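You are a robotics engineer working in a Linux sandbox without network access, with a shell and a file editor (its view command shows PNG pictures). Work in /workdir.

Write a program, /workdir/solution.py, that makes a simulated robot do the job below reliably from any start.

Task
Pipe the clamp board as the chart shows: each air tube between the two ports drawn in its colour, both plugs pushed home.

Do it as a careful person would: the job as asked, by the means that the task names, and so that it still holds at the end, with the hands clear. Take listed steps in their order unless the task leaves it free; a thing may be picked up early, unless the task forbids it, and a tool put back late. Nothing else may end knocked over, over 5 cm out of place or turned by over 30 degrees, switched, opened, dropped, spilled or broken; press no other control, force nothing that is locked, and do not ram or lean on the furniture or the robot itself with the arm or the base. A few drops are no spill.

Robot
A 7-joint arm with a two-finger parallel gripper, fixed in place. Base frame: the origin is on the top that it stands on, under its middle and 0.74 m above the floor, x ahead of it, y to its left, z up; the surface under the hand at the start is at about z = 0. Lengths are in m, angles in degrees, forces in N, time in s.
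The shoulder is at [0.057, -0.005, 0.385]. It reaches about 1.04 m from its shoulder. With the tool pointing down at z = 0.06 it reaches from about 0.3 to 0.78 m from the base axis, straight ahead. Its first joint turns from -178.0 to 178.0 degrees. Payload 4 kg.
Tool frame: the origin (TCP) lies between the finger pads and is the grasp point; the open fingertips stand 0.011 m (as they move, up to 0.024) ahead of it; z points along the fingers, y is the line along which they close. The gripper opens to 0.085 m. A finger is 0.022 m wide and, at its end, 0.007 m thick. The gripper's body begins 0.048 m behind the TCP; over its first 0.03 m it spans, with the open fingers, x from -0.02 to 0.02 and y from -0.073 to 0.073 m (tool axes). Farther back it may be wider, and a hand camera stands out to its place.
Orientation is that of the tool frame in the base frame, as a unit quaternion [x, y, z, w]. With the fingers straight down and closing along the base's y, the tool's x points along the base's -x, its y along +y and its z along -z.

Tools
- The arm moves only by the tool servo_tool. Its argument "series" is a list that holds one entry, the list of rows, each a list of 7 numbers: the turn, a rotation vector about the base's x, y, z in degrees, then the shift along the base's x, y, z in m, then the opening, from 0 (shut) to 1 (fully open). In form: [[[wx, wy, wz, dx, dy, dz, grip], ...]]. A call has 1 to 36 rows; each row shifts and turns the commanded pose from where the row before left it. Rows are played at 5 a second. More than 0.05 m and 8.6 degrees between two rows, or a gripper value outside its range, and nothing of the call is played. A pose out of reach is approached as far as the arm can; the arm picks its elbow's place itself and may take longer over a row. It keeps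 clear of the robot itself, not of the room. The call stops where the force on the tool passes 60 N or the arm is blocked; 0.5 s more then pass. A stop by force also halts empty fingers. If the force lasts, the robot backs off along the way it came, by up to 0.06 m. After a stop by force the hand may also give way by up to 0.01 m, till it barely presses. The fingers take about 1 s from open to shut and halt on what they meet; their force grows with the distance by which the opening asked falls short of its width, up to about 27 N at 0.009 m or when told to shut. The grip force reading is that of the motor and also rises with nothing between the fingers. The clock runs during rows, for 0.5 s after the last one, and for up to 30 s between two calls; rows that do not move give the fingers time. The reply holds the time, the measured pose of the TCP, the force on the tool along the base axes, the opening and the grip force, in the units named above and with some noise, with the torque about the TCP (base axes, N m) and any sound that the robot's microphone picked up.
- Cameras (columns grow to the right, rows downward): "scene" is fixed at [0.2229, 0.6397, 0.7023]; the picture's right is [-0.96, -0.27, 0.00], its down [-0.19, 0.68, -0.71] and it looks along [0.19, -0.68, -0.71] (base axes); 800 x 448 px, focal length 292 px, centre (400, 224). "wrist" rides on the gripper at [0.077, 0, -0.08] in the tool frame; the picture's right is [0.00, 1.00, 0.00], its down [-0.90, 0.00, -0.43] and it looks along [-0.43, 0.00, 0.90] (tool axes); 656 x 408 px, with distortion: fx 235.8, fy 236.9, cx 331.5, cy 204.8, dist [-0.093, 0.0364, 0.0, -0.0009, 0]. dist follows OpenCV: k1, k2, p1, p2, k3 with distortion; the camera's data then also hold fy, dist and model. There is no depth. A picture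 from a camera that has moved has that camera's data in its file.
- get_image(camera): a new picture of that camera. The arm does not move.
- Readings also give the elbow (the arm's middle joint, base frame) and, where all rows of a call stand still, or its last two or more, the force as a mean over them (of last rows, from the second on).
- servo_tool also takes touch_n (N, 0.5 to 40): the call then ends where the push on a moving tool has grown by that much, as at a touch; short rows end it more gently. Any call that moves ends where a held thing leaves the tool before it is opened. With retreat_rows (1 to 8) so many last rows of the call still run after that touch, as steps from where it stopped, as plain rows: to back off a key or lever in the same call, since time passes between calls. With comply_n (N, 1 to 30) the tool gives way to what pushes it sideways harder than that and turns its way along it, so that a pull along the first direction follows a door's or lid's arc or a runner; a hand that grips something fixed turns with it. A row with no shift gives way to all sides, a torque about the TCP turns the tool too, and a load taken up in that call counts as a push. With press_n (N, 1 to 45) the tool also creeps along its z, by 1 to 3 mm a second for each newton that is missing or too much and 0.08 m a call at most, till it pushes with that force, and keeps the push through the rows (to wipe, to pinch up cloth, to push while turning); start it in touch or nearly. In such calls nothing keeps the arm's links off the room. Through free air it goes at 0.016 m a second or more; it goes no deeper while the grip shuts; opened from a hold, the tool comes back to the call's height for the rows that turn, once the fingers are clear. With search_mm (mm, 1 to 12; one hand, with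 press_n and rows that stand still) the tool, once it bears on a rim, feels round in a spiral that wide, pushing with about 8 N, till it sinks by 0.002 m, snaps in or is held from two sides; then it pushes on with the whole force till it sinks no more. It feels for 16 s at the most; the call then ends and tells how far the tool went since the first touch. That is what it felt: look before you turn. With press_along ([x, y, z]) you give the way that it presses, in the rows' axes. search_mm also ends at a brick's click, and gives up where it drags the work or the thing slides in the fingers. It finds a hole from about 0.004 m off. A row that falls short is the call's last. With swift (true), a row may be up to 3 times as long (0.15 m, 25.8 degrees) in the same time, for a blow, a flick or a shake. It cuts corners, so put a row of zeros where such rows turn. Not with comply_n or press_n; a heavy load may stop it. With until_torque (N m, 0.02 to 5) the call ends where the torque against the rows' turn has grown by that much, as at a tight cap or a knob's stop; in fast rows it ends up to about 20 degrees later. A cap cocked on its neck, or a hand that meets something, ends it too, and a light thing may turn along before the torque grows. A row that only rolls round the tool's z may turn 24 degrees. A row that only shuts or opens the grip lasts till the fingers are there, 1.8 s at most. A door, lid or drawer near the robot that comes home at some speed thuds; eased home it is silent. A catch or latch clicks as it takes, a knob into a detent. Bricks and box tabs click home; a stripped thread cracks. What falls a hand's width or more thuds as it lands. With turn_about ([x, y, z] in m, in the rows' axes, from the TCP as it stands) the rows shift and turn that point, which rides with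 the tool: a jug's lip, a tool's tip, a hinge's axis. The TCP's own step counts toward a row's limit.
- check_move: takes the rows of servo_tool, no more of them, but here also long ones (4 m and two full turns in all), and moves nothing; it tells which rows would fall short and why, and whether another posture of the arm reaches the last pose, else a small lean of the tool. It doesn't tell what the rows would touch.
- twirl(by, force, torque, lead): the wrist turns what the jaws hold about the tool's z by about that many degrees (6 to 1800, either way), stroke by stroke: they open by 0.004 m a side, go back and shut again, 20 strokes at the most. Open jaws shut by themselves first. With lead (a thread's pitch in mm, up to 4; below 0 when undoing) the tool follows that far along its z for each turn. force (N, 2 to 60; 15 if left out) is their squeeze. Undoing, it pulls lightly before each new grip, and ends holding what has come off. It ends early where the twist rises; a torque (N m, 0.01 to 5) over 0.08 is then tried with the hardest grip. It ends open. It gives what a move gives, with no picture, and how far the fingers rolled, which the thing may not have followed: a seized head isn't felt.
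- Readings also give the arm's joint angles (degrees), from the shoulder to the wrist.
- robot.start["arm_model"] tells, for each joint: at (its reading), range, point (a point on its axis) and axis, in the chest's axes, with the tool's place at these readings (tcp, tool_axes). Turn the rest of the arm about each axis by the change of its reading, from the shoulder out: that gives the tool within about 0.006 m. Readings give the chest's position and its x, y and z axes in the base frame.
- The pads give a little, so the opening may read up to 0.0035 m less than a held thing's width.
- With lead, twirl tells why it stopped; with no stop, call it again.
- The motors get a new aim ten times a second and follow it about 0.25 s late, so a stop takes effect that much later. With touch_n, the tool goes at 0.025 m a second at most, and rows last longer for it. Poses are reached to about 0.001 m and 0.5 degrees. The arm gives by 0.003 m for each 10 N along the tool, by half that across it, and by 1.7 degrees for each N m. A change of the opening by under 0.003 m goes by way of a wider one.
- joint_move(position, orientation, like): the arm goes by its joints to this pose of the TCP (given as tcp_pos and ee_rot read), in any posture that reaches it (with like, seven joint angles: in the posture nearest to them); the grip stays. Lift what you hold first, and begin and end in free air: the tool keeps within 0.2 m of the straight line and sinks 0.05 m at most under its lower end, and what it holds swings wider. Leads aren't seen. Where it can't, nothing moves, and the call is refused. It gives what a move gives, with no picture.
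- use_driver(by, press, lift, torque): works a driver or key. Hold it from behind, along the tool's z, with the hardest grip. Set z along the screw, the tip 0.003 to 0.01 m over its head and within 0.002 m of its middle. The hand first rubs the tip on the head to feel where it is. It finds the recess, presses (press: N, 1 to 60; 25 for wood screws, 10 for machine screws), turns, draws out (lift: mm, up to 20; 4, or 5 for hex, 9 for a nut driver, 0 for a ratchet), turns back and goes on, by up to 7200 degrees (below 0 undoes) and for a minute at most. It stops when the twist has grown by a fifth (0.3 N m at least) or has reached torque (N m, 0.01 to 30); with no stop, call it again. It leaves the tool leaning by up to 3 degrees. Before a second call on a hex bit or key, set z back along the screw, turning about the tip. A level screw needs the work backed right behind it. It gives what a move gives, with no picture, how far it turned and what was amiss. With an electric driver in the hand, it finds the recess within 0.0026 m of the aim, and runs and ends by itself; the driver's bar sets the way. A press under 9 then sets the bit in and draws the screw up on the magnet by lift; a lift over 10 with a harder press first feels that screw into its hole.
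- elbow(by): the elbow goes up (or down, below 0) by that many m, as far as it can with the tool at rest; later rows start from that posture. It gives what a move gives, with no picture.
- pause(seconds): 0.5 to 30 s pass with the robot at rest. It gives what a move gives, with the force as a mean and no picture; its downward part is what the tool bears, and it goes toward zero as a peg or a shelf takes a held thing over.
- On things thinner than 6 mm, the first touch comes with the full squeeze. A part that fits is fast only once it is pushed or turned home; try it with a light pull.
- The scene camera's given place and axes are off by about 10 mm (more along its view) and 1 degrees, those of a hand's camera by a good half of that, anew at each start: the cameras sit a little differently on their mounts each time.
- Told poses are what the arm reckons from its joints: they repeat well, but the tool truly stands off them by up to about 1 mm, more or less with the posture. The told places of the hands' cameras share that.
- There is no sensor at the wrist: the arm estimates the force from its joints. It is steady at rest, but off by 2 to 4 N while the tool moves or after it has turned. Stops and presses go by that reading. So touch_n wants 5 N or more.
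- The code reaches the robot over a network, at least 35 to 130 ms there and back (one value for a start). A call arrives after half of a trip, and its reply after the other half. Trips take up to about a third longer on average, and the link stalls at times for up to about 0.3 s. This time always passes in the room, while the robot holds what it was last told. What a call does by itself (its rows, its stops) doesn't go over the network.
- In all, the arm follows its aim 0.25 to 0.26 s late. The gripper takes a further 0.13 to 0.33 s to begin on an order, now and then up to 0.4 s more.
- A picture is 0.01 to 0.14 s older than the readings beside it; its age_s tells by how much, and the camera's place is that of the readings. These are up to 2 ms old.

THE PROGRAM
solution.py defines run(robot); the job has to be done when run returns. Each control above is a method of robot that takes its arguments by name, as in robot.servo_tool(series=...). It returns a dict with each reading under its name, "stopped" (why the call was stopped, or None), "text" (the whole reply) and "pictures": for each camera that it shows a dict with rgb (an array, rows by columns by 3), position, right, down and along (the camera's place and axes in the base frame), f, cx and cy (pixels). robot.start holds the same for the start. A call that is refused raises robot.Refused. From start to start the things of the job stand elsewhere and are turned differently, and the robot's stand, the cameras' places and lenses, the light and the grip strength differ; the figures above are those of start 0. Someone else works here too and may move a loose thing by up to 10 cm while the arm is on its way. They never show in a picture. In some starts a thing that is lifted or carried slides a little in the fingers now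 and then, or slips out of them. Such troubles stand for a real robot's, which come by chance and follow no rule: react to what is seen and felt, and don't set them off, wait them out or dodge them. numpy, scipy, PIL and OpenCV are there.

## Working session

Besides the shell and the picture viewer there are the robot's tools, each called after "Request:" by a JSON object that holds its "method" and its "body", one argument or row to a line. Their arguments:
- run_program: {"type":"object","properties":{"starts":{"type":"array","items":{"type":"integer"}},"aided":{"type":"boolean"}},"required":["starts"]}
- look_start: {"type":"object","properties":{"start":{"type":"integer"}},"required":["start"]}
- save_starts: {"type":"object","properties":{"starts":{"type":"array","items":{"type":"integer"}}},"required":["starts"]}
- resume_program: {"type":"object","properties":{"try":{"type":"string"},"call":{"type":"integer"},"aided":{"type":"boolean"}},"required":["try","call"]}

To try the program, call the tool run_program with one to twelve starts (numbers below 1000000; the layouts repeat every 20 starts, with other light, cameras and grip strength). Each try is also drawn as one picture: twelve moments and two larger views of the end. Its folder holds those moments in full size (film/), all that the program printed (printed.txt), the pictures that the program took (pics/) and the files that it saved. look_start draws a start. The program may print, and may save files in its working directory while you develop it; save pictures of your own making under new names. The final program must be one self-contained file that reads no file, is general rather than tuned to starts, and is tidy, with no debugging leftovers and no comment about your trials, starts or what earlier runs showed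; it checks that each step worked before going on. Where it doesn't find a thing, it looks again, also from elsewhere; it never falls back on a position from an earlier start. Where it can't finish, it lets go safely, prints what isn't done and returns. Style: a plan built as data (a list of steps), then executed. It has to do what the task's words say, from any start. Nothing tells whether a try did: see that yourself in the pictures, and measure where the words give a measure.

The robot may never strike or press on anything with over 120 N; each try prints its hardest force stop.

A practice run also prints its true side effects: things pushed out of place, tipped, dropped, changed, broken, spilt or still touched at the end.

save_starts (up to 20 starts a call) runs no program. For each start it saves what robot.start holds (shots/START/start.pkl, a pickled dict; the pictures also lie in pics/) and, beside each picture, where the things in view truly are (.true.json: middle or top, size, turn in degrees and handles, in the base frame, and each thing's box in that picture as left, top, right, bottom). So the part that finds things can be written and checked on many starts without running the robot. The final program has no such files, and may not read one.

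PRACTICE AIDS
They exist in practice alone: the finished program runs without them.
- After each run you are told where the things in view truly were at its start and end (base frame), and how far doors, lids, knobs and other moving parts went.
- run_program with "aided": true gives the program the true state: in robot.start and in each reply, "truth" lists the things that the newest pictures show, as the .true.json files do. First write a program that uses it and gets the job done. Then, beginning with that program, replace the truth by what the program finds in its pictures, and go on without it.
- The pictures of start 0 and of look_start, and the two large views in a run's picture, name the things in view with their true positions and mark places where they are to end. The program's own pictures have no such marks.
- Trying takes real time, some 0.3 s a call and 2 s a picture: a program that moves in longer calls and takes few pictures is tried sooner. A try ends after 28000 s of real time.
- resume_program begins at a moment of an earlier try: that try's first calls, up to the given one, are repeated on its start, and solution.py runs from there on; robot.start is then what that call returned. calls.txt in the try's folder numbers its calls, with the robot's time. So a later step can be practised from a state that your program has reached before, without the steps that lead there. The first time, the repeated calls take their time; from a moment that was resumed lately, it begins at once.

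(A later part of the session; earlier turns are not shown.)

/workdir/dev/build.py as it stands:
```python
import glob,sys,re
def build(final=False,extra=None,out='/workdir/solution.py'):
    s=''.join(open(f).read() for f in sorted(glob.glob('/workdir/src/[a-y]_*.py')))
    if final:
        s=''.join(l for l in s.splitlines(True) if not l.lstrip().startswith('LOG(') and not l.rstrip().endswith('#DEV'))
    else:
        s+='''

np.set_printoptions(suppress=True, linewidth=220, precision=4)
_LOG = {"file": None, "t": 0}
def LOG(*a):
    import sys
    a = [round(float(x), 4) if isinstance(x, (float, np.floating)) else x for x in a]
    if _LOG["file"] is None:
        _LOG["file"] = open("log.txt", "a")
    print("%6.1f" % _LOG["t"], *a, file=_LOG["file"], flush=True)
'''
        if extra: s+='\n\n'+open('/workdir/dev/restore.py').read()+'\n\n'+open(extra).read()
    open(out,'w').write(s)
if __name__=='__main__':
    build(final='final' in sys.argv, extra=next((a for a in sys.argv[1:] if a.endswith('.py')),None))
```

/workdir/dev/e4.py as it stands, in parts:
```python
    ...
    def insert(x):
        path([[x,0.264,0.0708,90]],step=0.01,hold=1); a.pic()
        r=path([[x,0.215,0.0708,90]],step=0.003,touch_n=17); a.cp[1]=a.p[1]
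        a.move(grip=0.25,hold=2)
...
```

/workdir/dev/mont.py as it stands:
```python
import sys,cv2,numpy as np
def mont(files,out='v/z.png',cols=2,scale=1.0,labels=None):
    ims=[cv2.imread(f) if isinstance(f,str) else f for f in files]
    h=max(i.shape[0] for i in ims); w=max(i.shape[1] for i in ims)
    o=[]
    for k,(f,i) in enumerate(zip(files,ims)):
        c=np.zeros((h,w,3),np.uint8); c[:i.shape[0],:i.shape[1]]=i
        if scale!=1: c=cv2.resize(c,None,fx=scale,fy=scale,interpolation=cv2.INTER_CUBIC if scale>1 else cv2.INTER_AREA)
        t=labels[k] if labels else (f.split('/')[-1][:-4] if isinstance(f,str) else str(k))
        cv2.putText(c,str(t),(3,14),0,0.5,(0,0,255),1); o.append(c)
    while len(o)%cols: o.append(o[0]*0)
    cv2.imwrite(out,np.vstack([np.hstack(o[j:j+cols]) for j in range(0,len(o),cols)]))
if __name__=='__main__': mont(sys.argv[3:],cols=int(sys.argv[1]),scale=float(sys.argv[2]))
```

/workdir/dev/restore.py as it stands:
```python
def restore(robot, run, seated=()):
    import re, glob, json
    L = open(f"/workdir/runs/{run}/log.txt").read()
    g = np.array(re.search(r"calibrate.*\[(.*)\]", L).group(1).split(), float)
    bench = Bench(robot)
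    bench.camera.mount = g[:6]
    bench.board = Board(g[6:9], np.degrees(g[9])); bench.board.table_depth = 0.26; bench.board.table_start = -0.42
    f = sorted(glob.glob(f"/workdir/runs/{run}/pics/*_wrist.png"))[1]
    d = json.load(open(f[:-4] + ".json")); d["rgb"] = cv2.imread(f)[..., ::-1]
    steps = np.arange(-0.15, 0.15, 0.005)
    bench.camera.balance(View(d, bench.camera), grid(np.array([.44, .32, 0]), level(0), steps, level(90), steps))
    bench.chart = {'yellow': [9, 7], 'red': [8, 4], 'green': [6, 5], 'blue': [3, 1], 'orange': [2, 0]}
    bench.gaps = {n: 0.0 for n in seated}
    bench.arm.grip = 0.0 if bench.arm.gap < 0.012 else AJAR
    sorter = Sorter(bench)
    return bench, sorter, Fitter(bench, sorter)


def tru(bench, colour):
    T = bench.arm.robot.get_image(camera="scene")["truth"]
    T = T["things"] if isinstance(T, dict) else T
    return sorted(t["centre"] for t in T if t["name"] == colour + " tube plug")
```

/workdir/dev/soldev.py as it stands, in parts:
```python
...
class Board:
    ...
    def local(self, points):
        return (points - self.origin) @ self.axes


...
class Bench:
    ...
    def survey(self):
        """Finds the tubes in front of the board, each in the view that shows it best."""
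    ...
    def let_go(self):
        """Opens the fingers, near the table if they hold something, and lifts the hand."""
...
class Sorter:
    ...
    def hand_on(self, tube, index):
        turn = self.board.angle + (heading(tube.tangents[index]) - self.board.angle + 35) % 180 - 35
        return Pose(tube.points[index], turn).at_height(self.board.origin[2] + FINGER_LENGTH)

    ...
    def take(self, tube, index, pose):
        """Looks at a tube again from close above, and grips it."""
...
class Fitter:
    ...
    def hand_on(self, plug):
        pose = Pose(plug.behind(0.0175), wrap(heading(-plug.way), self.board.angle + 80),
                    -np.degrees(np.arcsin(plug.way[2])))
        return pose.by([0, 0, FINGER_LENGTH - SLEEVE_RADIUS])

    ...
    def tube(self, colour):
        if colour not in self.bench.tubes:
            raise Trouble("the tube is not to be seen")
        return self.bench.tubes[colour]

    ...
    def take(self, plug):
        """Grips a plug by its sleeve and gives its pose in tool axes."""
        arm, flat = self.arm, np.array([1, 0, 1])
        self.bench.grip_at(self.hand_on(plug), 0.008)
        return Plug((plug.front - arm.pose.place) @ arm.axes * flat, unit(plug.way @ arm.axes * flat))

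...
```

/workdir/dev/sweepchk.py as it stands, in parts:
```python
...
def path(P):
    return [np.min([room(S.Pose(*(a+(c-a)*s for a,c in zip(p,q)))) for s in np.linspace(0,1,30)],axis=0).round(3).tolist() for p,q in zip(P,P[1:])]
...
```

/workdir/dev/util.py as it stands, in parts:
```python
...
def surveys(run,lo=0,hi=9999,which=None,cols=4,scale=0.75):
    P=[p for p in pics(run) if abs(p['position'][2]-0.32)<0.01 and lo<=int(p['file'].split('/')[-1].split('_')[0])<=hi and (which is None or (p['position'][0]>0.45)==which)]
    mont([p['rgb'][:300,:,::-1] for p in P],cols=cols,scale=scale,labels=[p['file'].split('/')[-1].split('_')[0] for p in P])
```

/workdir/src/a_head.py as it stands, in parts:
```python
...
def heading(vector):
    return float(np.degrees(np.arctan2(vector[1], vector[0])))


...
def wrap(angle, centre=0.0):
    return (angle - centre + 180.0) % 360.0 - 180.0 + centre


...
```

Request:
{"method": "run_program", "body": {
  "starts": [117,115,137,135,104,114]
}}

```text
start 117: the program ran to its end; ended at 1024 s after 674 calls; force stops 0; side effects: none; picture: runs/033_start117/film.png
truly, at the start (base frame, m): green air tube middle [0.796, 0.334, 0.006]; green tube plug middle [0.973, 0.283, 0.005], turned 68.0 degrees; green tube plug middle [0.642, 0.432, 0.005], turned 137.0 degrees; red air tube middle [0.357, 0.271, 0.004]; red tube plug middle [0.544, 0.264, 0.005], turned -89.0 degrees; red tube plug middle [0.171, 0.286, 0.005], turned 80.0 degrees; orange air tube middle [0.752, 0.35, 0.004]; orange tube plug middle [0.939, 0.351, 0.005], turned -92.0 degrees; orange tube plug middle [0.565, 0.355, 0.005], turned 75.0 degrees; yellow air tube middle [0.301, 0.205, 0.007]; yellow tube plug middle [0.479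, 0.247, 0.005], turned 96.0 degrees; yellow tube plug middle [0.15, 0.109, 0.026], turned -43.0 degrees; blue air tube middle [0.707, 0.28, 0.004]; blue tube plug middle [0.89, 0.24, 0.005], turned -99.0 degrees; blue tube plug middle [0.526, 0.327, 0.005], turned 73.0 degrees
truly, at the end (base frame, m): green air tube middle [0.559, 0.337, 0.048]; green tube plug middle [0.59, 0.238, 0.05], turned 179.0 degrees; green tube plug middle [0.53, 0.238, 0.05], turned -179.0 degrees; red air tube middle [0.59, 0.326, 0.044]; red tube plug middle [0.69, 0.238, 0.05], turned 175.0 degrees; red tube plug middle [0.49, 0.238, 0.05], turned -4.0 degrees; orange air tube middle [0.335, 0.333, 0.043]; orange tube plug middle [0.41, 0.238, 0.05], turned -179.0 degrees; orange tube plug middle [0.26, 0.238, 0.05], turned 180.0 degrees; yellow air tube middle [0.681, 0.336, 0.038]; yellow tube plug middle [0.73, 0.238, 0.05], turned -179.0 degrees; yellow tube plug middle [0.63, 0.238, 0.05], turned 177.0 degrees; blue air tube middle [0.395, 0.335, 0.04]; blue tube plug middle [0.45, 0.238, 0.05], turned 2.0 degrees; blue tube plug middle [0.34, 0.238, 0.05], turned 0.0 degrees
All tubes are plugged in as the chart shows.

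start 115: the program ran to its end; ended at 1030 s after 659 calls; force stops 0; side effects: none; picture: runs/033_start115/film.png
truly, at the start (base frame, m): green air tube middle [0.787, 0.335, 0.004]; green tube plug middle [0.968, 0.29, 0.005], turned 43.0 degrees; green tube plug middle [0.611, 0.397, 0.005], turned -80.0 degrees; red air tube middle [0.166, 0.385, 0.004]; red tube plug middle [0.348, 0.428, 0.005], turned -66.0 degrees; red tube plug middle [-0.018, 0.352, 0.005], turned 95.0 degrees; orange air tube middle [0.619, 0.328, 0.006]; orange tube plug middle [0.794, 0.39, 0.006], turned 132.0 degrees; orange tube plug middle [0.436, 0.298, 0.005], turned -84.0 degrees; yellow air tube middle [0.253, 0.376, 0.004]; yellow tube plug middle [0.437, 0.408, 0.005], turned -64.0 degrees; yellow tube plug middle [0.07, 0.34, 0.005], turned 101.0 degrees; blue air tube middle [0.719, 0.204, 0.004]; blue tube plug middle [0.866, 0.09, 0.005], turned -134.0 degrees; blue tube plug middle [0.553, 0.285, 0.005], turned 72.0 degrees
truly, at the end (base frame, m): green air tube middle [0.558, 0.338, 0.047]; green tube plug middle [0.59, 0.238, 0.05], turned 180.0 degrees; green tube plug middle [0.53, 0.238, 0.05], turned -180.0 degrees; red air tube middle [0.59, 0.326, 0.044]; red tube plug middle [0.69, 0.238, 0.05], turned -179.0 degrees; red tube plug middle [0.49, 0.238, 0.05], turned 179.0 degrees; orange air tube middle [0.335, 0.333, 0.043]; orange tube plug middle [0.41, 0.238, 0.05], turned -180.0 degrees; orange tube plug middle [0.26, 0.238, 0.05], turned 179.0 degrees; yellow air tube middle [0.68, 0.335, 0.04]; yellow tube plug middle [0.73, 0.238, 0.05], turned 1.0 degrees; yellow tube plug middle [0.63, 0.238, 0.05], turned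 1.0 degrees; blue air tube middle [0.397, 0.335, 0.041]; blue tube plug middle [0.45, 0.238, 0.05], turned 178.0 degrees; blue tube plug middle [0.34, 0.238, 0.05], turned -6.0 degrees
All tubes are plugged in as the chart shows.

start 137: the program ran to its end; ended at 1258 s after 801 calls; force stops 0; side effects: none; picture: runs/033_start137/film.png
truly, at the start (base frame, m): green air tube middle [0.796, 0.334, 0.006]; green tube plug middle [0.973, 0.283, 0.005], turned 68.0 degrees; green tube plug middle [0.641, 0.432, 0.005], turned 137.0 degrees; red air tube middle [0.357, 0.271, 0.004]; red tube plug middle [0.544, 0.264, 0.005], turned -89.0 degrees; red tube plug middle [0.171, 0.286, 0.005], turned 80.0 degrees; orange air tube middle [0.752, 0.351, 0.004]; orange tube plug middle [0.938, 0.351, 0.005], turned -92.0 degrees; orange tube plug middle [0.565, 0.356, 0.005], turned 75.0 degrees; yellow air tube middle [0.301, 0.205, 0.007]; yellow tube plug middle [0.479, 0.247, 0.005], turned 96.0 degrees; yellow tube plug middle [0.15, 0.109, 0.026], turned -43.0 degrees; blue air tube middle [0.707, 0.28, 0.004]; blue tube plug middle [0.89, 0.24, 0.005], turned -99.0 degrees; blue tube plug middle [0.526, 0.327, 0.005], turned 73.0 degrees
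truly, at the end (base frame, m): green air tube middle [0.559, 0.338, 0.045]; green tube plug middle [0.59, 0.238, 0.05], turned -179.0 degrees; green tube plug middle [0.53, 0.238, 0.05], turned 180.0 degrees; red air tube middle [0.59, 0.326, 0.043]; red tube plug middle [0.69, 0.238, 0.05], turned -92.0 degrees; red tube plug middle [0.49, 0.238, 0.05], turned 178.0 degrees; orange air tube middle [0.335, 0.333, 0.044]; orange tube plug middle [0.41, 0.238, 0.05], turned -180.0 degrees; orange tube plug middle [0.26, 0.238, 0.05], turned -179.0 degrees; yellow air tube middle [0.681, 0.336, 0.038]; yellow tube plug middle [0.73, 0.238, 0.05], turned -179.0 degrees; yellow tube plug middle [0.63, 0.238, 0.05], turned 179.0 degrees; blue air tube middle [0.395, 0.335, 0.041]; blue tube plug middle [0.45, 0.238, 0.05], turned 0.0 degrees; blue tube plug middle [0.34, 0.238, 0.05], turned -1.0 degrees
Moving the green tube: a move stopped: stopped in row 11: the held thing left the tool; the commanded pose is now the measured one.
All tubes are plugged in as the chart shows.

start 135: the program ran to its end; ended at 1058 s after 679 calls; force stops 0; side effects: none; picture: runs/033_start135/film.png
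truly, at the start (base frame, m): green air tube middle [0.787, 0.335, 0.004]; green tube plug middle [0.968, 0.29, 0.005], turned 43.0 degrees; green tube plug middle [0.611, 0.397, 0.005], turned -80.0 degrees; red air tube middle [0.166, 0.385, 0.004]; red tube plug middle [0.348, 0.428, 0.005], turned -66.0 degrees; red tube plug middle [-0.018, 0.352, 0.005], turned 95.0 degrees; orange air tube middle [0.619, 0.328, 0.006]; orange tube plug middle [0.794, 0.39, 0.006], turned 132.0 degrees; orange tube plug middle [0.436, 0.298, 0.005], turned -84.0 degrees; yellow air tube middle [0.253, 0.376, 0.004]; yellow tube plug middle [0.437, 0.409, 0.005], turned -64.0 degrees; yellow tube plug middle [0.069, 0.34, 0.005], turned 101.0 degrees; blue air tube middle [0.719, 0.204, 0.004]; blue tube plug middle [0.866, 0.09, 0.005], turned -134.0 degrees; blue tube plug middle [0.553, 0.286, 0.005], turned 72.0 degrees
truly, at the end (base frame, m): green air tube middle [0.558, 0.338, 0.045]; green tube plug middle [0.59, 0.238, 0.05], turned 180.0 degrees; green tube plug middle [0.53, 0.238, 0.05], turned 180.0 degrees; red air tube middle [0.59, 0.326, 0.043]; red tube plug middle [0.69, 0.238, 0.05], turned 179.0 degrees; red tube plug middle [0.49, 0.238, 0.05], turned 179.0 degrees; orange air tube middle [0.335, 0.333, 0.047]; orange tube plug middle [0.41, 0.238, 0.05], turned 180.0 degrees; orange tube plug middle [0.26, 0.238, 0.05], turned -180.0 degrees; yellow air tube middle [0.68, 0.336, 0.04]; yellow tube plug middle [0.73, 0.238, 0.05], turned 5.0 degrees; yellow tube plug middle [0.63, 0.238, 0.05], turned 0.0 degrees; blue air tube middle [0.398, 0.335, 0.04]; blue tube plug middle [0.45, 0.238, 0.05], turned 174.0 degrees; blue tube plug middle [0.34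, 0.238, 0.05], turned -3.0 degrees
All tubes are plugged in as the chart shows.

start 104: the program ran to its end; ended at 1025 s after 644 calls; force stops 0; side effects: none; picture: runs/033_start104/film.png
truly, at the start (base frame, m): green air tube middle [0.723, 0.426, 0.004]; green tube plug middle [0.91, 0.426, 0.005], turned -86.0 degrees; green tube plug middle [0.536, 0.434, 0.005], turned 84.0 degrees; red air tube middle [0.217, 0.437, 0.004]; red tube plug middle [0.404, 0.449, 0.005], turned -83.0 degrees; red tube plug middle [0.03, 0.434, 0.005], turned 85.0 degrees; orange air tube middle [0.73, 0.281, 0.004]; orange tube plug middle [0.906, 0.346, 0.005], turned -59.0 degrees; orange tube plug middle [0.552, 0.222, 0.005], turned 104.0 degrees; yellow air tube middle [0.266, 0.256, 0.004]; yellow tube plug middle [0.453, 0.241, 0.005], turned -90.0 degrees; yellow tube plug middle [0.081, 0.28, 0.005], turned 79.0 degrees; blue air tube middle [0.735, 0.233, 0.006]; blue tube plug middle [0.911, 0.179, 0.005], turned -99.0 degrees; blue tube plug middle [0.585, 0.337, 0.005], turned 49.0 degrees
truly, at the end (base frame, m): green air tube middle [0.558, 0.338, 0.046]; green tube plug middle [0.59, 0.238, 0.05], turned 179.0 degrees; green tube plug middle [0.53, 0.238, 0.05], turned -179.0 degrees; red air tube middle [0.59, 0.326, 0.043]; red tube plug middle [0.69, 0.238, 0.05], turned -172.0 degrees; red tube plug middle [0.49, 0.238, 0.05], turned 178.0 degrees; orange air tube middle [0.335, 0.333, 0.044]; orange tube plug middle [0.41, 0.238, 0.05], turned -178.0 degrees; orange tube plug middle [0.26, 0.238, 0.05], turned -180.0 degrees; yellow air tube middle [0.679, 0.336, 0.04]; yellow tube plug middle [0.73, 0.238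, 0.05], turned 77.0 degrees; yellow tube plug middle [0.63, 0.238, 0.05], turned -1.0 degrees; blue air tube middle [0.394, 0.336, 0.043]; blue tube plug middle [0.45, 0.238, 0.05], turned 179.0 degrees; blue tube plug middle [0.34, 0.238, 0.05], turned -178.0 degrees
All tubes are plugged in as the chart shows.

start 114: the program ran to its end; ended at 950 s after 603 calls; force stops 0; side effects: none; picture: runs/033_start114/film.png
truly, at the start (base frame, m): green air tube middle [0.629, 0.415, 0.004]; green tube plug middle [0.815, 0.392, 0.005], turned -93.0 degrees; green tube plug middle [0.445, 0.445, 0.005], turned 77.0 degrees; red air tube middle [0.252, 0.414, 0.004]; red tube plug middle [0.436, 0.383, 0.005], turned -97.0 degrees; red tube plug middle [0.069, 0.454, 0.005], turned 72.0 degrees; orange air tube middle [0.692, 0.301, 0.004]; orange tube plug middle [0.872, 0.252, 0.005], turned -101.0 degrees; orange tube plug middle [0.514, 0.358, 0.005], turned 69.0 degrees; yellow air tube middle [0.281, 0.229, 0.004]; yellow tube plug middle [0.468, 0.234, 0.005], turned -84.0 degrees; yellow tube plug middle [0.094, 0.232, 0.005], turned 85.0 degrees; blue air tube middle [0.729, 0.251, 0.004]; blue tube plug middle [0.91, 0.203, 0.005], turned -102.0 degrees; blue tube plug middle [0.551, 0.306, 0.005], turned 71.0 degrees
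truly, at the end (base frame, m): green air tube middle [0.559, 0.338, 0.046]; green tube plug middle [0.59, 0.238, 0.05], turned -178.0 degrees; green tube plug middle [0.53, 0.238, 0.05], turned 180.0 degrees; red air tube middle [0.589, 0.326, 0.044]; red tube plug middle [0.69, 0.238, 0.05], turned -179.0 degrees; red tube plug middle [0.49, 0.238, 0.05], turned -180.0 degrees; orange air tube middle [0.334, 0.333, 0.047]; orange tube plug middle [0.41, 0.238, 0.05], turned 180.0 degrees; orange tube plug middle [0.26, 0.238, 0.05], turned 180.0 degrees; yellow air tube middle [0.68, 0.335, 0.039]; yellow tube plug middle [0.73, 0.238, 0.05], turned 0.0 degrees; yellow tube plug middle [0.63, 0.238, 0.05], turned 0.0 degrees; blue air tube middle [0.395, 0.336, 0.04]; blue tube plug middle [0.45, 0.238, 0.05], turned -21.0 degrees; blue tube plug middle [0.34, 0.238, 0.05], turned 178.0 degrees
All tubes are plugged in as the chart shows.
```

```bash
cd /workdir; sed -i "/^show('J1'/d" dev/elb.py; python3 dev/elb.py 033; python3 dev/rep.py 033 | cut -c1-330; python3 -c "
import sys; sys.path.insert(0,'dev')
from util import *
surveys('033_start137',0,480,None,7,0.4)"
```

```text
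chart
   033_start135 297.4 st 0.717 chart 0.084 post 0.217 [0.9524 0.2612 0.0958] 24.9 45.0 [0.464  0.1122 0.4221] (16, 85, 14, 26, -37, 28, 31)
   033_start115 296.7 st 0.656 chart 0.092 post 0.217 [0.8925 0.238  0.0735] 25.0 45.1 [0.4599 0.0749 0.4911] (11, 76, -4, 54, -43, 9, 55)
   033_start104 439.8 st 0.721 chart 0.102 post 0.217 [0.7296 0.2676 0.0685] 89.8 0.2 [0.4509 0.144  0.4457] (21, 82, -3, 21, 3, 78, 68)
   033_start114 345.6 st 0.721 chart 0.105 post 0.217 [0.7302 0.2657 0.0699] 90.0 0.1 [0.4491 0.145  0.4519] (21, 81, -2, 22, 2, 77, 68)
   033_start117 472.1 st 0.721 chart 0.108 post 0.217 [0.7299 0.2671 0.0707] 89.8 -0.0 [0.4462 0.1531 0.452 ] (22, 81, 4, 22, -4, 77, 69)
   033_start137 707.0 st 0.721 chart 0.108 post 0.217 [0.7295 0.2662 0.0692] 89.8 -0.1 [0.445  0.1569 0.4508] (23, 81, 8, 23, -8, 77, 70)
post
   033_start117 84.9 st 0.417 chart 0.216 post 0.084 [0.079  0.414  0.1203] 0.2 -0.0 [0.0121 0.2719 0.702 ] (101, 41, 20, 113, -26, 31, -62)
   033_start104 247.4 st 0.397 chart 0.216 post 0.091 [0.1047 0.3769 0.1902] -0.3 -0.3 [0.032  0.2038 0.7521] (99, 29, 23, 117, -18, 37, -65)
   033_start137 91.8 st 0.419 chart 0.216 post 0.093 [0.0799 0.4163 0.1206] -0.5 0.0 [0.025  0.2719 0.704 ] (98, 40, 16, 112, -21, 30, -68)
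   033_start135 226.2 st 0.382 chart 0.216 post 0.100 [0.0814 0.379  0.1206] -0.5 -0.1 [0.0371 0.258  0.7171] (96, 38, 14, 120, -20, 24, -67)
long
   033_start135 485.2 st 0.729 chart 0.107 post 0.217 [0.7319 0.2799 0.0968] 89.7 -0.2 [0.445  0.1569 0.4471] (23, 81, 3, 16, -3, 82, 68)
   033_start104 436.0 st 0.728 chart 0.104 post 0.217 [0.7302 0.2826 0.0961] 90.3 -0.2 [0.4469 0.1539 0.441 ] (22, 82, -3, 14, 3, 84, 67)
   033_start137 14.2 st 0.728 chart 0.148 post 0.214 [0.6168 0.2862 0.0908] 89.2 -35.0 [0.371  0.2809 0.414 ] (43, 86, 24, 18, 3, 99, 53)
   033_start117 470.9 st 0.727 chart 0.108 post 0.217 [0.7306 0.2789 0.0952] 89.8 -0.1 [0.4451 0.1581 0.4491] (23, 81, 4, 17, -4, 82, 68)
   033_start114 341.1 st 0.726 chart 0.109 post 0.217 [0.7299 0.2808 0.098 ] 90.4 0.3 [0.4449 0.152  0.4571] (22, 80, -2, 19, 2, 81, 68)
   033_start115 449.0 st 0.725 chart 0.107 post 0.217 [0.729  0.28   0.0945] 90.3 0.0 [0.446  0.1539 0.451 ] (22, 81, -1, 18, 0, 82, 68)
short
   033_start137 241.1 st 0.266 chart 0.216 post 0.163 [0.1113 0.2594 0.1003] 142.9 -0.2 [0.1291 0.241  0.723 ] (75, 36, -4, 140, 40, 4, 24)
   033_start117 229.2 st 0.266 chart 0.216 post 0.163 [0.1108 0.2596 0.1008] 142.8 -0.3 [0.1282 0.2401 0.7241] (76, 36, -4, 141, 42, 4, 22)
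   033_start104 87.5 st 0.290 chart 0.216 post 0.174 [0.1713 0.2655 0.1101] -11.3 -0.0 [0.1449 0.224  0.7309] (70, 35, 5, 137, -18, 9, -60)
   033_start114 803.9 st 0.303 chart 0.216 post 0.113 [0.0901 0.2999 0.109 ] -4.9 -0.1 [0.0549 0.246  0.726 ] (92, 36, 11, 134, -31, 13, -58)
   033_start115 897.4 st 0.307 chart 0.216 post 0.117 [0.0943 0.3029 0.1101] 1.9 -0.1 [0.06   0.245  0.7269] (91, 35, 11, 134, -31, 12, -50)
   033_start135 931.9 st 0.307 chart 0.216 post 0.145 [0.0966 0.3029 0.0369] -2.6 0.1 [0.112  0.3139 0.6598] (82, 49, -2, 134, -28, -3, -58)
104 moves 12 rake 1 free 0 slip 0 trouble 0 search 2 nosnap 0 inhand 0 tailv (0.2063, 0.2198) d1 -0.0004 d2 (0.0132, 0.0152) F 18 
114 moves 10 rake 1 free 0 slip 0 trouble 0 search 0 nosnap 0 inhand 0 tailv (0.2038, 0.2217) d1 0.0046 d2 (0.0128, 0.015) F 16 
115 moves 12 rake 1 free 1 slip 0 trouble 0 search 0 nosnap 0 inhand 0 tailv (0.2032, 0.2169) d1 0.0042 d2 (0.0129, 0.0147) F 6 
117 moves 11 rake 3 free 1 slip 0 trouble 0 search 1 nosnap 0 inhand 0 tailv (0.2049, 0.2421) d1 -0.0009 d2 (0.0128, 0.0144) F 17 [('36.3', 'green', [-0.001, -0.015])]
135 moves 13 rake 1 free 1 slip 0 trouble 0 search 0 nosnap 0 inhand 0 tailv (0.1996, 0.2238) d1 0.0041 d2 (0.0132, 0.0141) F 18 
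137 moves 18 rake 3 free 1 slip 1 trouble 1 search 0 nosnap 0 inhand 0 tailv (0.2092, 0.2463) d1 0.0051 d2 (0.0123, 0.0148) F 8 
```

View /workdir/v/z.png

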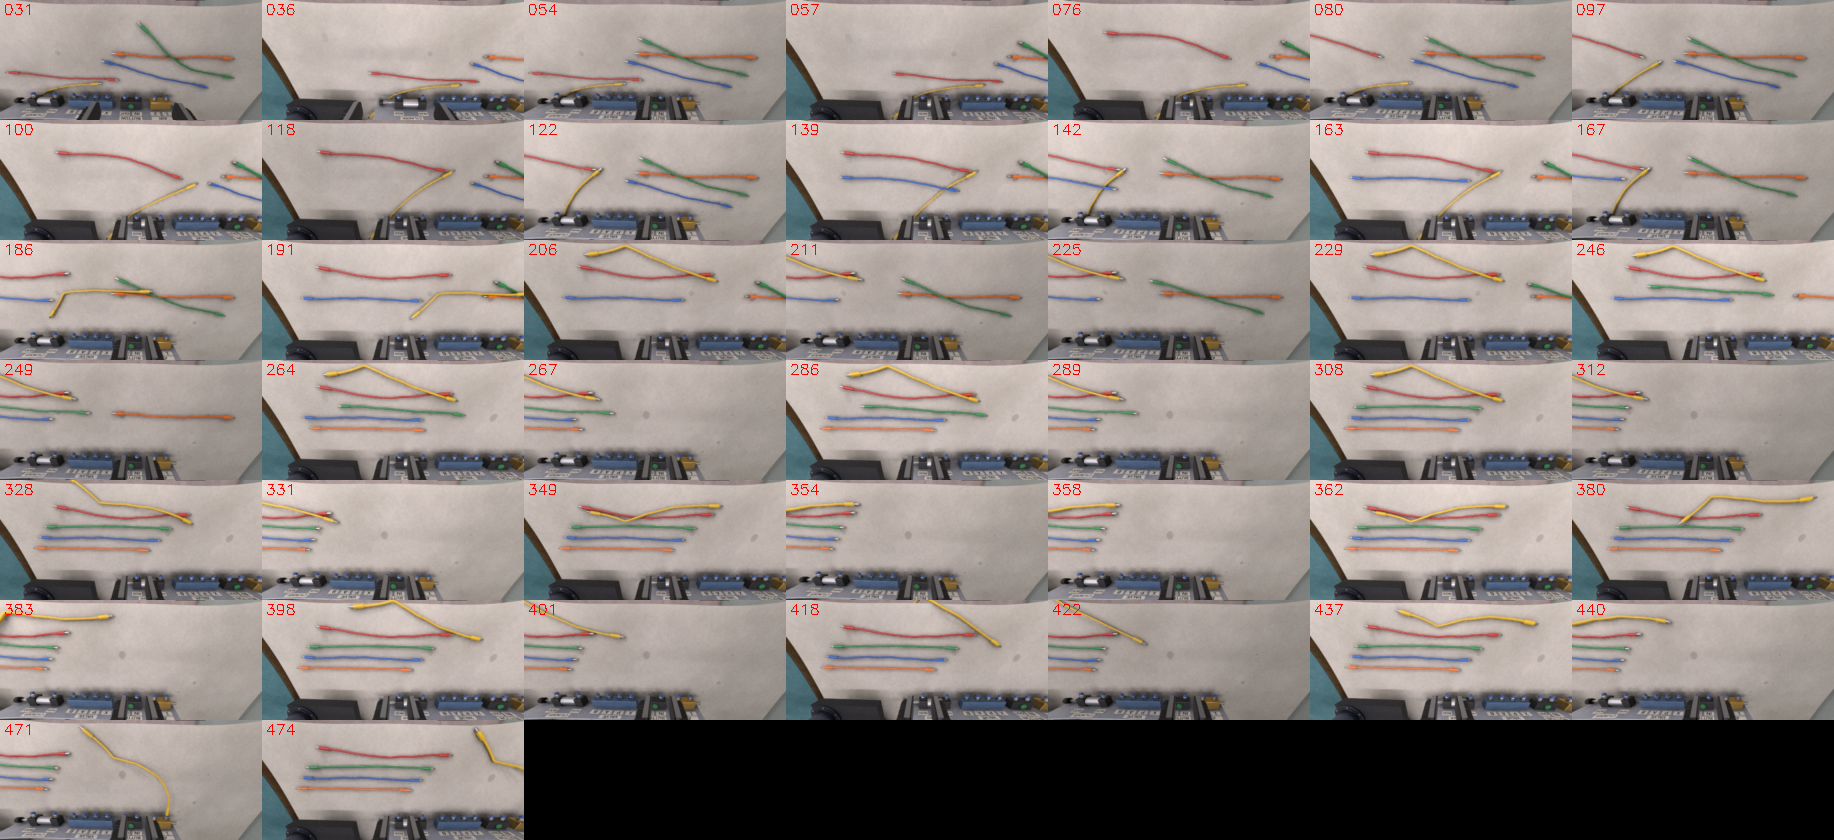

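```bash
cd /workdir; for r in 020_start57 026_start77 030_start37 033_start117 033_start137; do echo $r; awk '/free yellow/{f=1} /plug yellow/{f=0} f && /(option|move) yellow/' runs/$r/log.txt | grep -A1 -e 'move yellow' | grep -v '^--' | cut -c1-100; done; for r in 033_start115 033_start135; do echo $r; awk '/free blue/{f=1} /plug blue/{f=0} f && /(option|move) blue/' runs/$r/log.txt | cut -c1-100; done
```

```text
020_start57
 295.4 move yellow held 0.2 from 0.2145 0.1077 to -0.024 0.17 0.2236
 310.2    option yellow len 0.396 [-0.208   0.2557 -0.0208  0.2234  0.174   0.246 ] cost 3.5528 (0, 
 321.9 move yellow held 0.2 from -0.0211 0.2232 to -0.024 0.17 0.2236
 335.0    option yellow len 0.4 [-0.217   0.2245 -0.0261  0.2228  0.1695  0.2537] cost 4.5528 (0, 'm
 345.1 move yellow held 0.2 from -0.0263 0.2229 to -0.024 0.17 0.2236
 358.1    option yellow len 0.396 [-0.2145  0.2188 -0.0214  0.223   0.1725  0.2473] cost 5.5528 (0, 
 390.8 move yellow held 0.2 from -0.0214 0.2221 to -0.024 0.17 0.2236
 408.6    option yellow len 0.4 [-0.2168  0.2277 -0.0257  0.2222  0.171   0.2461] cost 6.5528 (0, 'm
 417.7 move yellow held 0.2 from -0.0267 0.2222 to -0.024 0.17 0.2236
 435.8    option yellow len 0.396 [-0.2143  0.2179 -0.0213  0.2234  0.1725  0.2459] cost 7.5528 (0, 
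 584.1 move yellow held 0.2 from -0.0213 0.2236 to 0.056 0.25 0.2236
 597.4    option yellow len 0.396 [-0.1348  0.2314  0.0575  0.2233  0.252   0.2436] cost 0.5528 (0, 
 605.8 move yellow held 0.2 from 0.0578 0.2233 to 0.056 0.25 0.2236
 618.5    option yellow len 0.396 [-0.1368  0.2278  0.055   0.2223  0.249   0.2482] cost 1.5528 (0, 
 626.9 move yellow held 0.2 from 0.0552 0.2229 to 0.056 0.25 0.2236
 639.6    option yellow len 0.4 [-0.1378  0.2225  0.0536  0.2218  0.2505  0.2456] cost 2.5528 (0, 'm
 651.0 move yellow held 0.2 from 0.053 0.2219 to 0.056 0.25 0.2236
 663.8    option yellow len 0.4 [-0.1339  0.2307  0.0567  0.2228  0.2535  0.246 ] cost 3.5528 (0, 'm
 672.1 move yellow held 0.2 from 0.0566 0.2224 to 0.056 0.25 0.2236
 684.7    option yellow len 0.396 [-0.1346  0.229   0.0577  0.2229  0.2521  0.2451] cost 4.5528 (0, 
 693.0 move yellow held 0.2 from 0.0578 0.2229 to 0.056 0.25 0.2236
 705.6    option yellow len 0.396 [-0.1357  0.2278  0.0563  0.2225  0.2505  0.2458] cost 5.5528 (0, 
 716.0 move yellow held 0.2 from 0.0563 0.2232 to 0.056 0.25 0.2236
 728.6    option yellow len 0.396 [-0.136   0.224   0.0564  0.2224  0.2505  0.2481] cost 6.5528 (0, 
 739.0 move yellow held 0.2 from 0.057 0.2216 to 0.056 0.25 0.2236
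 751.6    option yellow len 0.396 [-0.1378  0.2241  0.0549  0.2233  0.249   0.2483] cost 7.5528 (0, 
026_start77
 282.3 move yellow held 0.2 from 0.2089 0.111 to -0.024 0.17 0.2253
 542.4    option yellow len 0.4 [-0.213   0.2231 -0.021   0.2242  0.1755  0.2494] cost -0.4506 (0, '
 550.7 move yellow held 0.2 from -0.0208 0.2238 to 0.056 0.25 0.2253
 572.4    option yellow len 0.4 [-0.1351  0.2177  0.057   0.2226  0.2535  0.2472] cost 0.5494 (0, 'm
 580.9 move yellow held 0.2 from 0.0579 0.2229 to 0.056 0.25 0.2253
 601.8    option yellow len 0.4 [-0.138   0.2098  0.0549  0.2225  0.2521  0.2381] cost 1.5494 (0, 'm
 612.0 move yellow held 0.2 from 0.0544 0.2231 to 0.056 0.25 0.2253
 633.1    option yellow len 0.4 [-0.1361  0.2138  0.0564  0.2217  0.2536  0.2376] cost 2.5494 (0, 'm
 641.4 move yellow held 0.2 from 0.0565 0.2217 to 0.056 0.25 0.2253
030_start37
 309.7 move yellow held 0.2 from 0.218 0.1119 to -0.024 0.17 0.2236
 604.1    option yellow len 0.396 [-0.2127  0.2346 -0.0212  0.224   0.1741  0.2378] cost -0.4472 (0,
 614.6 move yellow held 0.2 from -0.0216 0.2237 to 0.056 0.25 0.2236
 636.9    option yellow len 0.396 [-0.1349  0.2192  0.0583  0.223   0.2535  0.2388] cost 0.5528 (0, 
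 649.5 move yellow held 0.2 from 0.0578 0.2224 to 0.056 0.25 0.2236
 671.3    option yellow len 0.396 [-0.1363  0.2185  0.0568  0.2213  0.252   0.2367] cost 1.5528 (0, 
 681.9 move yellow held 0.2 from 0.0573 0.2217 to 0.056 0.25 0.2236
 703.5    option yellow len 0.396 [-0.1378  0.217   0.0554  0.2221  0.2506  0.2363] cost 2.5528 (0, 
 714.5 move yellow held 0.2 from 0.0552 0.2231 to 0.056 0.25 0.2236
033_start117
 283.4 move yellow held 0.2 from 0.2127 0.1124 to -0.024 0.17 0.2219
033_start137
 295.0 move yellow held 0.2 from 0.2069 0.1346 to -0.024 0.17 0.2236
 318.2    option yellow len 0.396 [-0.2132  0.2322 -0.0198  0.2212  0.1691  0.1685] cost 3.5528 (0, 
 493.0 move yellow held 0.2 from -0.0205 0.2216 to -0.024 0.17 0.2236
 513.2    option yellow len 0.36 [-0.1723  0.2599 -0.0081  0.2043  0.1663  0.1624] cost 4.5528 (0, '
 527.1 move yellow held 0.194 from -0.0278 0.2067 to -0.03 0.17 0.2236
 556.5    option yellow len 0.396 [-0.2219  0.1888 -0.0278  0.1871  0.1665  0.2091] cost -0.4472 (0,
 569.2 move yellow held 0.264 from 0.035 0.201 to 0.12 0.25 0.2236
 586.3    option yellow len 0.4 [-0.0875  0.1614  0.0905  0.226   0.2894  0.2284] cost 0.5528 (0, 'm
 597.9 move yellow held 0.2 from 0.0903 0.2261 to 0.056 0.25 0.2236
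 616.8    option yellow len 0.396 [-0.1351  0.2502  0.0585  0.2254  0.2477  0.1759] cost 1.5528 (0, 
 629.1 move yellow held 0.2 from 0.058 0.2255 to 0.056 0.25 0.2236
 650.9    option yellow len 0.24 [0.0201 0.2592 0.1306 0.2108 0.2387 0.1576] cost 2.5528 (0, 'move_t
 662.0 move yellow held 0.194 from 0.0573 0.243 to 0.05 0.25 0.2236
033_start115
 339.7    option blue len 0.4 [0.0405 0.1357 0.2376 0.111  0.4021 0.0026] cost 1.777 (0, 'move_tube'
 381.7    option blue len 0.4 [0.0405 0.1356 0.2377 0.1112 0.4032 0.0041] cost 1.777 (0, 'move_tube'
 393.1 move blue held 0.2 from 0.2376 0.1112 to -0.129 0.065 0.1115
 767.7    option blue len 0.396 [-0.327   0.1112 -0.1271  0.1175  0.069   0.1131] cost -0.3725 (0, '
 779.6 move blue held 0.2 from -0.1275 0.1176 to -0.104 0.09 0.1862
033_start135
 338.3    option blue len 0.4 [ 0.0735  0.1364  0.2712  0.111   0.4306 -0.0049] cost 1.777 (0, 'move
 373.7    option blue len 0.4 [ 0.0735  0.1367  0.2711  0.1108  0.4304 -0.0051] cost 1.777 (0, 'move
 387.5 move blue held 0.2 from 0.2705 0.111 to -0.129 0.065 0.1115
 412.9    option blue len 0.4 [0.1544 0.1294 0.3528 0.1148 0.5432 0.0603] cost 2.7771 (0, 'move_tube
 427.2 move blue held 0.2 from 0.3527 0.1141 to -0.129 0.065 0.1115
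 797.3    option blue len 0.396 [-0.3301  0.0886 -0.1313  0.1145  0.0646  0.1206] cost -0.3725 (0, '
 810.6 move blue held 0.2 from -0.1307 0.1136 to -0.104 0.09 0.1862
```

```bash
cd /workdir; awk '$1>378 && $1<432' runs/033_start135/log.txt | cut -c1-170; awk '$1>=184 && $1<=194' runs/033_start137/calls.txt; cat > dev/x22.py <<'E'
def run(robot):
    bench, sorter, fitter = restore(robot, "033_start137"); board, arm = bench.board, bench.arm
    for k in range(3):
        bench.survey(); tube = bench.tubes["yellow"]
        h = np.array([heading(t) for t in tube.tangents]); bends = np.abs(wrap(h[12:] - h[:-12]))
        index = bends.argmax() + 6
        print(index, np.round(bends[::3]).astype(int).tolist(), board.local(tube.points[[0, index, -1]]))
        if k < 2:
            sorter.take(tube, index, sorter.hand_on(tube, index)); print(arm.gap)
            bench.let_go()
E
python3 dev/build.py dev/x22.py
```

```text
 378.6       at [0.577  0.3357 0.1747] -12.5 -0.2 F [-2.3, -1.5, 0.3] gap 0.0224    elbow [0.325, 0.2171, 0.6291] J [40, 54, 16, 65, -15, 63, -36]
 379.8       at [0.5317 0.34   0.1106] -12.5 0.5 F [-0.8, -0.7, 0.1] gap 0.0224    elbow [0.311, 0.2391, 0.623] J [44, 55, 17, 77, -18, 50, -36]
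 381.6       at [0.5317 0.3394 0.0356] -12.6 -0.2 F [-1.0, 0.4, 1.5] gap 0.0224    elbow [0.3379, 0.2519, 0.576] J [43, 63, 14, 76, -19, 44, -35]
 382.6       at [0.5315 0.3393 0.0377] -12.6 -0.2 F [-0.9, -0.1, 0.7] gap 0.0224    elbow [0.337, 0.252, 0.5772] J [43, 63, 14, 76, -19, 44, -35]
 383.5       at [0.5324 0.339  0.0367] -12.6 0.3 F [-0.7, -0.5, 0.3] gap 0.0224    elbow [0.337, 0.2512, 0.5779] J [43, 62, 14, 77, -19, 42, -35]
 384.5       at [0.5317 0.3395 0.0363] -12.6 -0.2 F [-1.3, -1.0, -0.3] gap 0.0224    elbow [0.3369, 0.2521, 0.576] J [43, 63, 14, 76, -19, 44, -35]
 385.8       at [0.5309 0.3401 0.0252] -12.6 0.4 F [-0.5, 0.1, 0.6] gap 0.0224   {'touch_n': 12} elbow [0.338, 0.2561, 0.569] J [44, 64, 14, 77, -19, 42, -35]
 387.5       at [0.5313 0.3403 0.0253] -12.5 0.4 F [-1.3, 0.0, 0.5] gap 0.0055    elbow [0.338, 0.2561, 0.569] J [43, 64, 14, 76, -19, 42, -35]
 387.5 move blue held 0.2 from 0.2705 0.111 to -0.129 0.065 0.1115
 400.3       at [0.6105 0.3405 0.0615] 0.0 0.0 F [0.7, 1.1, -0.8] gap 0.0055   {'touch_n': 12} elbow [0.376, 0.2268, 0.546] J [36, 67, 12, 58, -13, 56, -24]
 401.5       at [0.6112 0.341  0.0324] -0.0 0.0 F [3.3, -0.9, 1.0] gap 0.0055    elbow [0.382, 0.23, 0.527] J [36, 70, 12, 57, -14, 54, -24]
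 403.2       at [0.6112 0.3409 0.0324] 0.0 0.0 F [3.4, 0.2, -0.4] gap 0.0224    elbow [0.382, 0.23, 0.527] J [36, 70, 12, 57, -14, 54, -24]
 404.8       at [0.6103 0.3403 0.1203] 0.0 0.0 F [1.6, 0.9, -0.9] gap 0.0224    elbow [0.3628, 0.2182, 0.58] J [37, 62, 12, 57, -12, 62, -25]
 408.1       at [0.6165 0.3355 0.1809] 90.0 -0.1 F [0.9, 3.0, -1.7] gap 0.0224    elbow [0.3771, 0.167, 0.606] J [29, 58, -6, 54, 6, 68, 56]
 409.3       at [0.6208 0.3287 0.2408] 89.9 -0.0 F [2.5, 2.9, -1.2] gap 0.0224    elbow [0.3688, 0.157, 0.6229] J [28, 56, -7, 48, 6, 77, 57]
 411.1       at [0.4349 0.3286 0.2404] 89.8 -0.1 F [2.6, 1.3, -1.0] gap 0.0224    elbow [0.257, 0.1401, 0.729] J [37, 35, -7, 90, 6, 55, 44]
 412.9       at [0.2515 0.33   0.2406] 89.8 -0.0 F [2.1, 1.5, 0.0] gap 0.0224    elbow [0.1659, 0.1249, 0.772] J [52, 23, -10, 112, 6, 45, 25]
 412.9    option blue len 0.4 [0.1544 0.1294 0.3528 0.1148 0.5432 0.0603] cost 2.7771 (0, 'move_tube') []
 416.8       at [0.4327 0.3369 0.175 ] -1.5 -0.2 F [1.4, 1.0, 0.2] gap 0.0224    elbow [0.2391, 0.2149, 0.6989] J [51, 41, 15, 93, -14, 47, -32]
 417.6       at [0.4323 0.337  0.1752] -1.3 -0.2 F [1.5, 0.9, -0.3] gap 0.0224    elbow [0.2379, 0.2151, 0.6998] J [52, 41, 15, 93, -14, 47, -32]
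 419.4       at [0.6142 0.3434 0.1103] -1.3 -0.1 F [1.6, 1.1, 0.0] gap 0.0224    elbow [0.365, 0.2239, 0.5691] J [37, 64, 14, 56, -14, 62, -25]
 421.3       at [0.6132 0.3436 0.0362] -1.3 0.0 F [1.3, 0.8, 0.4] gap 0.0224    elbow [0.38, 0.2338, 0.5258] J [37, 70, 13, 56, -15, 55, -25]
 422.2       at [0.6133 0.3437 0.0366] -1.3 0.0 F [1.5, 1.0, -0.1] gap 0.0224    elbow [0.38, 0.2338, 0.5258] J [37, 70, 13, 56, -15, 55, -25]
 423.2       at [0.614  0.3428 0.0376] -1.3 0.0 F [1.0, 1.8, -1.1] gap 0.0224    elbow [0.3801, 0.2331, 0.5271] J [37, 70, 13, 56, -15, 55, -25]
 424.1       at [0.6137 0.3428 0.0363] -1.3 0.0 F [1.5, 2.0, -0.5] gap 0.0224    elbow [0.381, 0.2332, 0.526] J [37, 70, 13, 56, -15, 55, -25]
 425.3       at [0.6131 0.3434 0.0251] -1.1 0.0 F [0.0, -0.7, 0.3] gap 0.0224   {'touch_n': 12} elbow [0.3831, 0.235, 0.5191] J [37, 71, 13, 56, -15, 54, -25]
 427.2       at [0.6135 0.3432 0.0251] -1.0 0.3 F [-0.5, -1.0, 1.2] gap 0.0055    elbow [0.3819, 0.235, 0.5199] J [37, 71, 13, 56, -15, 54, -25]
 427.2 move blue held 0.2 from 0.3527 0.1141 to -0.129 0.065 0.1115
184 331.2 s servo_tool
185 332.9 s servo_tool
186 334.1 s servo_tool
187 337.5 s servo_tool
188 338.7 s elbow
189 340.1 s servo_tool
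190 340.1 s get_image
191 342.8 s servo_tool
192 343.6 s elbow
193 345.4 s servo_tool
194 345.5 s get_image
```

Request:
{"method": "resume_program", "body": {
  "try": "033_start137",
  "call": 191,
  "aided": true
}}

```text
start 137: the program ran to its end; ended at 406 s after 41 calls; force stops 0; side effects: none; picture: runs/034_start137/film.png
truly, at the start (base frame, m): green air tube middle [0.796, 0.334, 0.006]; green tube plug middle [0.973, 0.283, 0.005], turned 68.0 degrees; green tube plug middle [0.641, 0.432, 0.005], turned 137.0 degrees; red air tube middle [0.357, 0.271, 0.004]; red tube plug middle [0.544, 0.264, 0.005], turned -89.0 degrees; red tube plug middle [0.171, 0.286, 0.005], turned 80.0 degrees; orange air tube middle [0.752, 0.351, 0.004]; orange tube plug middle [0.938, 0.351, 0.005], turned -92.0 degrees; orange tube plug middle [0.565, 0.356, 0.005], turned 75.0 degrees; yellow air tube middle [0.301, 0.205, 0.007]; yellow tube plug middle [0.479, 0.247, 0.005], turned 96.0 degrees; yellow tube plug middle [0.15, 0.109, 0.026], turned -43.0 degrees; blue air tube middle [0.707, 0.28, 0.004]; blue tube plug middle [0.89, 0.24, 0.005], turned -99.0 degrees; blue tube plug middle [0.526, 0.327, 0.005], turned 73.0 degrees
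truly, at the end (base frame, m): green air tube middle [0.716, 0.341, 0.006]; green tube plug middle [0.898, 0.297, 0.005], turned -106.0 degrees; green tube plug middle [0.535, 0.389, 0.005], turned 78.0 degrees; red air tube middle [0.212, 0.41, 0.004]; red tube plug middle [0.398, 0.416, 0.005], turned 93.0 degrees; red tube plug middle [0.027, 0.431, 0.005], turned -99.0 degrees; orange air tube middle [0.752, 0.35, 0.004]; orange tube plug middle [0.939, 0.351, 0.005], turned -91.0 degrees; orange tube plug middle [0.565, 0.355, 0.005], turned 83.0 degrees; yellow air tube middle [0.277, 0.497, -0.041]; yellow tube plug middle [0.39, 0.384, 0.006], turned -135.0 degrees; yellow tube plug middle [0.227, 0.551, -0.187], turned 37.0 degrees; blue air tube middle [0.13, 0.339, 0.004]; blue tube plug middle [0.317, 0.336, 0.005], turned 92.0 degrees; blue tube plug middle [-0.057, 0.343, 0.005], turned -94.0 degrees
29 [5, 5, 5, 5, 2, 7, 22, 32, 33, 25, 13, 3, 2, 4, 3, 1, 1, 0, 3, 6, 7, 5, 2, 1, 1, 0, 2, 3, 5, 5] [[-0.2137  0.2323  0.004 ]
 [-0.0991  0.2504  0.004 ]
 [ 0.1689  0.1686  0.004 ]]
0.0052
30 [1, 3, 5, 7, 4, 3, 12, 20, 23, 19, 11, 3, 1, 3, 3, 1, 2, 2, 1, 5, 6, 6, 2, 1, 1, 0, 1, 2, 4, 5] [[-0.2164  0.2522  0.004 ]
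 [-0.0972  0.2486  0.004 ]
 [ 0.1677  0.1642  0.004 ]]
0.0052
7 [7, 6, 4, 2, 2, 2, 2, 2, 1, 0] [[0.0238 0.2598 0.004 ]
 [0.0459 0.242  0.004 ]
 [0.1384 0.1458 0.004 ]]
```

```bash
cd /workdir; awk '$1>262 && $1<296' runs/033_start137/log.txt | cut -c1-110; awk '$2>270 && $2<290' runs/033_start137/calls.txt; sed -i 's/range(3)/range(5)/; s/k < 2/k < 4/' dev/x22.py; python3 dev/build.py dev/x22.py
```

```text
 268.1       at [0.5496 0.3603 0.0701] 0.5 0.2 F [-2.5, 2.0, 3.7] gap 0.0052   {'touch_n': 12} elbow [0.342, 0
 268.9       at [0.5511 0.3607 0.0708] 0.2 0.2 F [0.9, 0.4, 0.5] gap 0.0052   {'touch_n': 15} elbow [0.3427, 0
 270.8       at [0.5504 0.36   0.039 ] 0.2 0.2 F [0.1, 3.8, -0.6] gap 0.0052   {'touch_n': 10} elbow [0.352, 0
 272.4       at [0.5503 0.3599 0.039 ] 0.2 0.2 F [0.1, 3.8, -1.0] gap 0.0224    elbow [0.352, 0.245, 0.5639] J
 273.9       at [0.55   0.3609 0.1206] 0.2 0.3 F [1.2, 1.2, -2.9] gap 0.0224    elbow [0.3279, 0.2311, 0.6129]
 277.3       at [0.5854 0.3442 0.18  ] 90.2 0.2 F [0.3, 0.6, -2.5] gap 0.022    elbow [0.367, 0.161, 0.6239] J
 278.5       at [0.6197 0.3304 0.2402] 89.8 -0.2 F [0.3, 0.0, -2.5] gap 0.022    elbow [0.3729, 0.1511, 0.622]
 281.1       at [0.4354 0.331  0.2404] 89.8 -0.2 F [-1.2, 0.0, -3.5] gap 0.022    elbow [0.2679, 0.132, 0.726]
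 282.0       at [0.4354 0.331  0.2403] 89.8 -0.2 F [-1.2, 0.4, -3.3] gap 0.022    elbow [0.2679, 0.132, 0.726]
 283.8       at [0.2495 0.3296 0.2397] 89.8 0.3 F [2.1, 0.6, -1.9] gap 0.0224    elbow [0.1728, 0.1189, 0.772]
 283.8    option green len 0.396 [0.3104 0.1673 0.4967 0.0942 0.6889 0.055 ] cost 10.7023 (0, 'move_tube') []
 283.8    option orange len 0.4 [0.2939 0.1264 0.4934 0.1174 0.6931 0.1195] cost 9.8518 (-1, 'rake') []
 283.8    option yellow len 0.4 [0.0423 0.0427 0.2067 0.1348 0.4065 0.1317] cost 2.5528 (0, 'move_tube') []
 288.4       at [0.358  0.348  0.1748] 2.7 -0.1 F [0.2, 2.1, -0.5] gap 0.0224    elbow [0.207, 0.2071, 0.7211]
 289.9       at [0.4661 0.3641 0.1102] 2.4 -0.1 F [1.0, -0.1, -2.1] gap 0.0224    elbow [0.2898, 0.2358, 0.646
 291.8       at [0.4666 0.3641 0.0364] 2.4 0.3 F [1.7, 0.7, -2.6] gap 0.022    elbow [0.314, 0.257, 0.6] J [46
 293.2       at [0.4667 0.3644 0.0242] 2.4 -0.2 F [0.7, 0.5, 4.5] gap 0.022   {'touch_n': 12} elbow [0.3203, 0
 295.0       at [0.4667 0.3645 0.0244] 2.4 -0.1 F [0.5, 1.0, 3.3] gap 0.0052    elbow [0.3203, 0.2592, 0.5909]
 295.0 move yellow held 0.2 from 0.2069 0.1346 to -0.024 0.17 0.2236
150 270.8 s servo_tool
151 272.4 s servo_tool
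152 273.9 s servo_tool
153 277.3 s servo_tool
154 278.5 s servo_tool
155 278.6 s get_image
156 281.1 s servo_tool
157 282.0 s elbow
158 283.8 s servo_tool
159 283.8 s get_image
160 288.4 s servo_tool
161 289.9 s servo_tool
```

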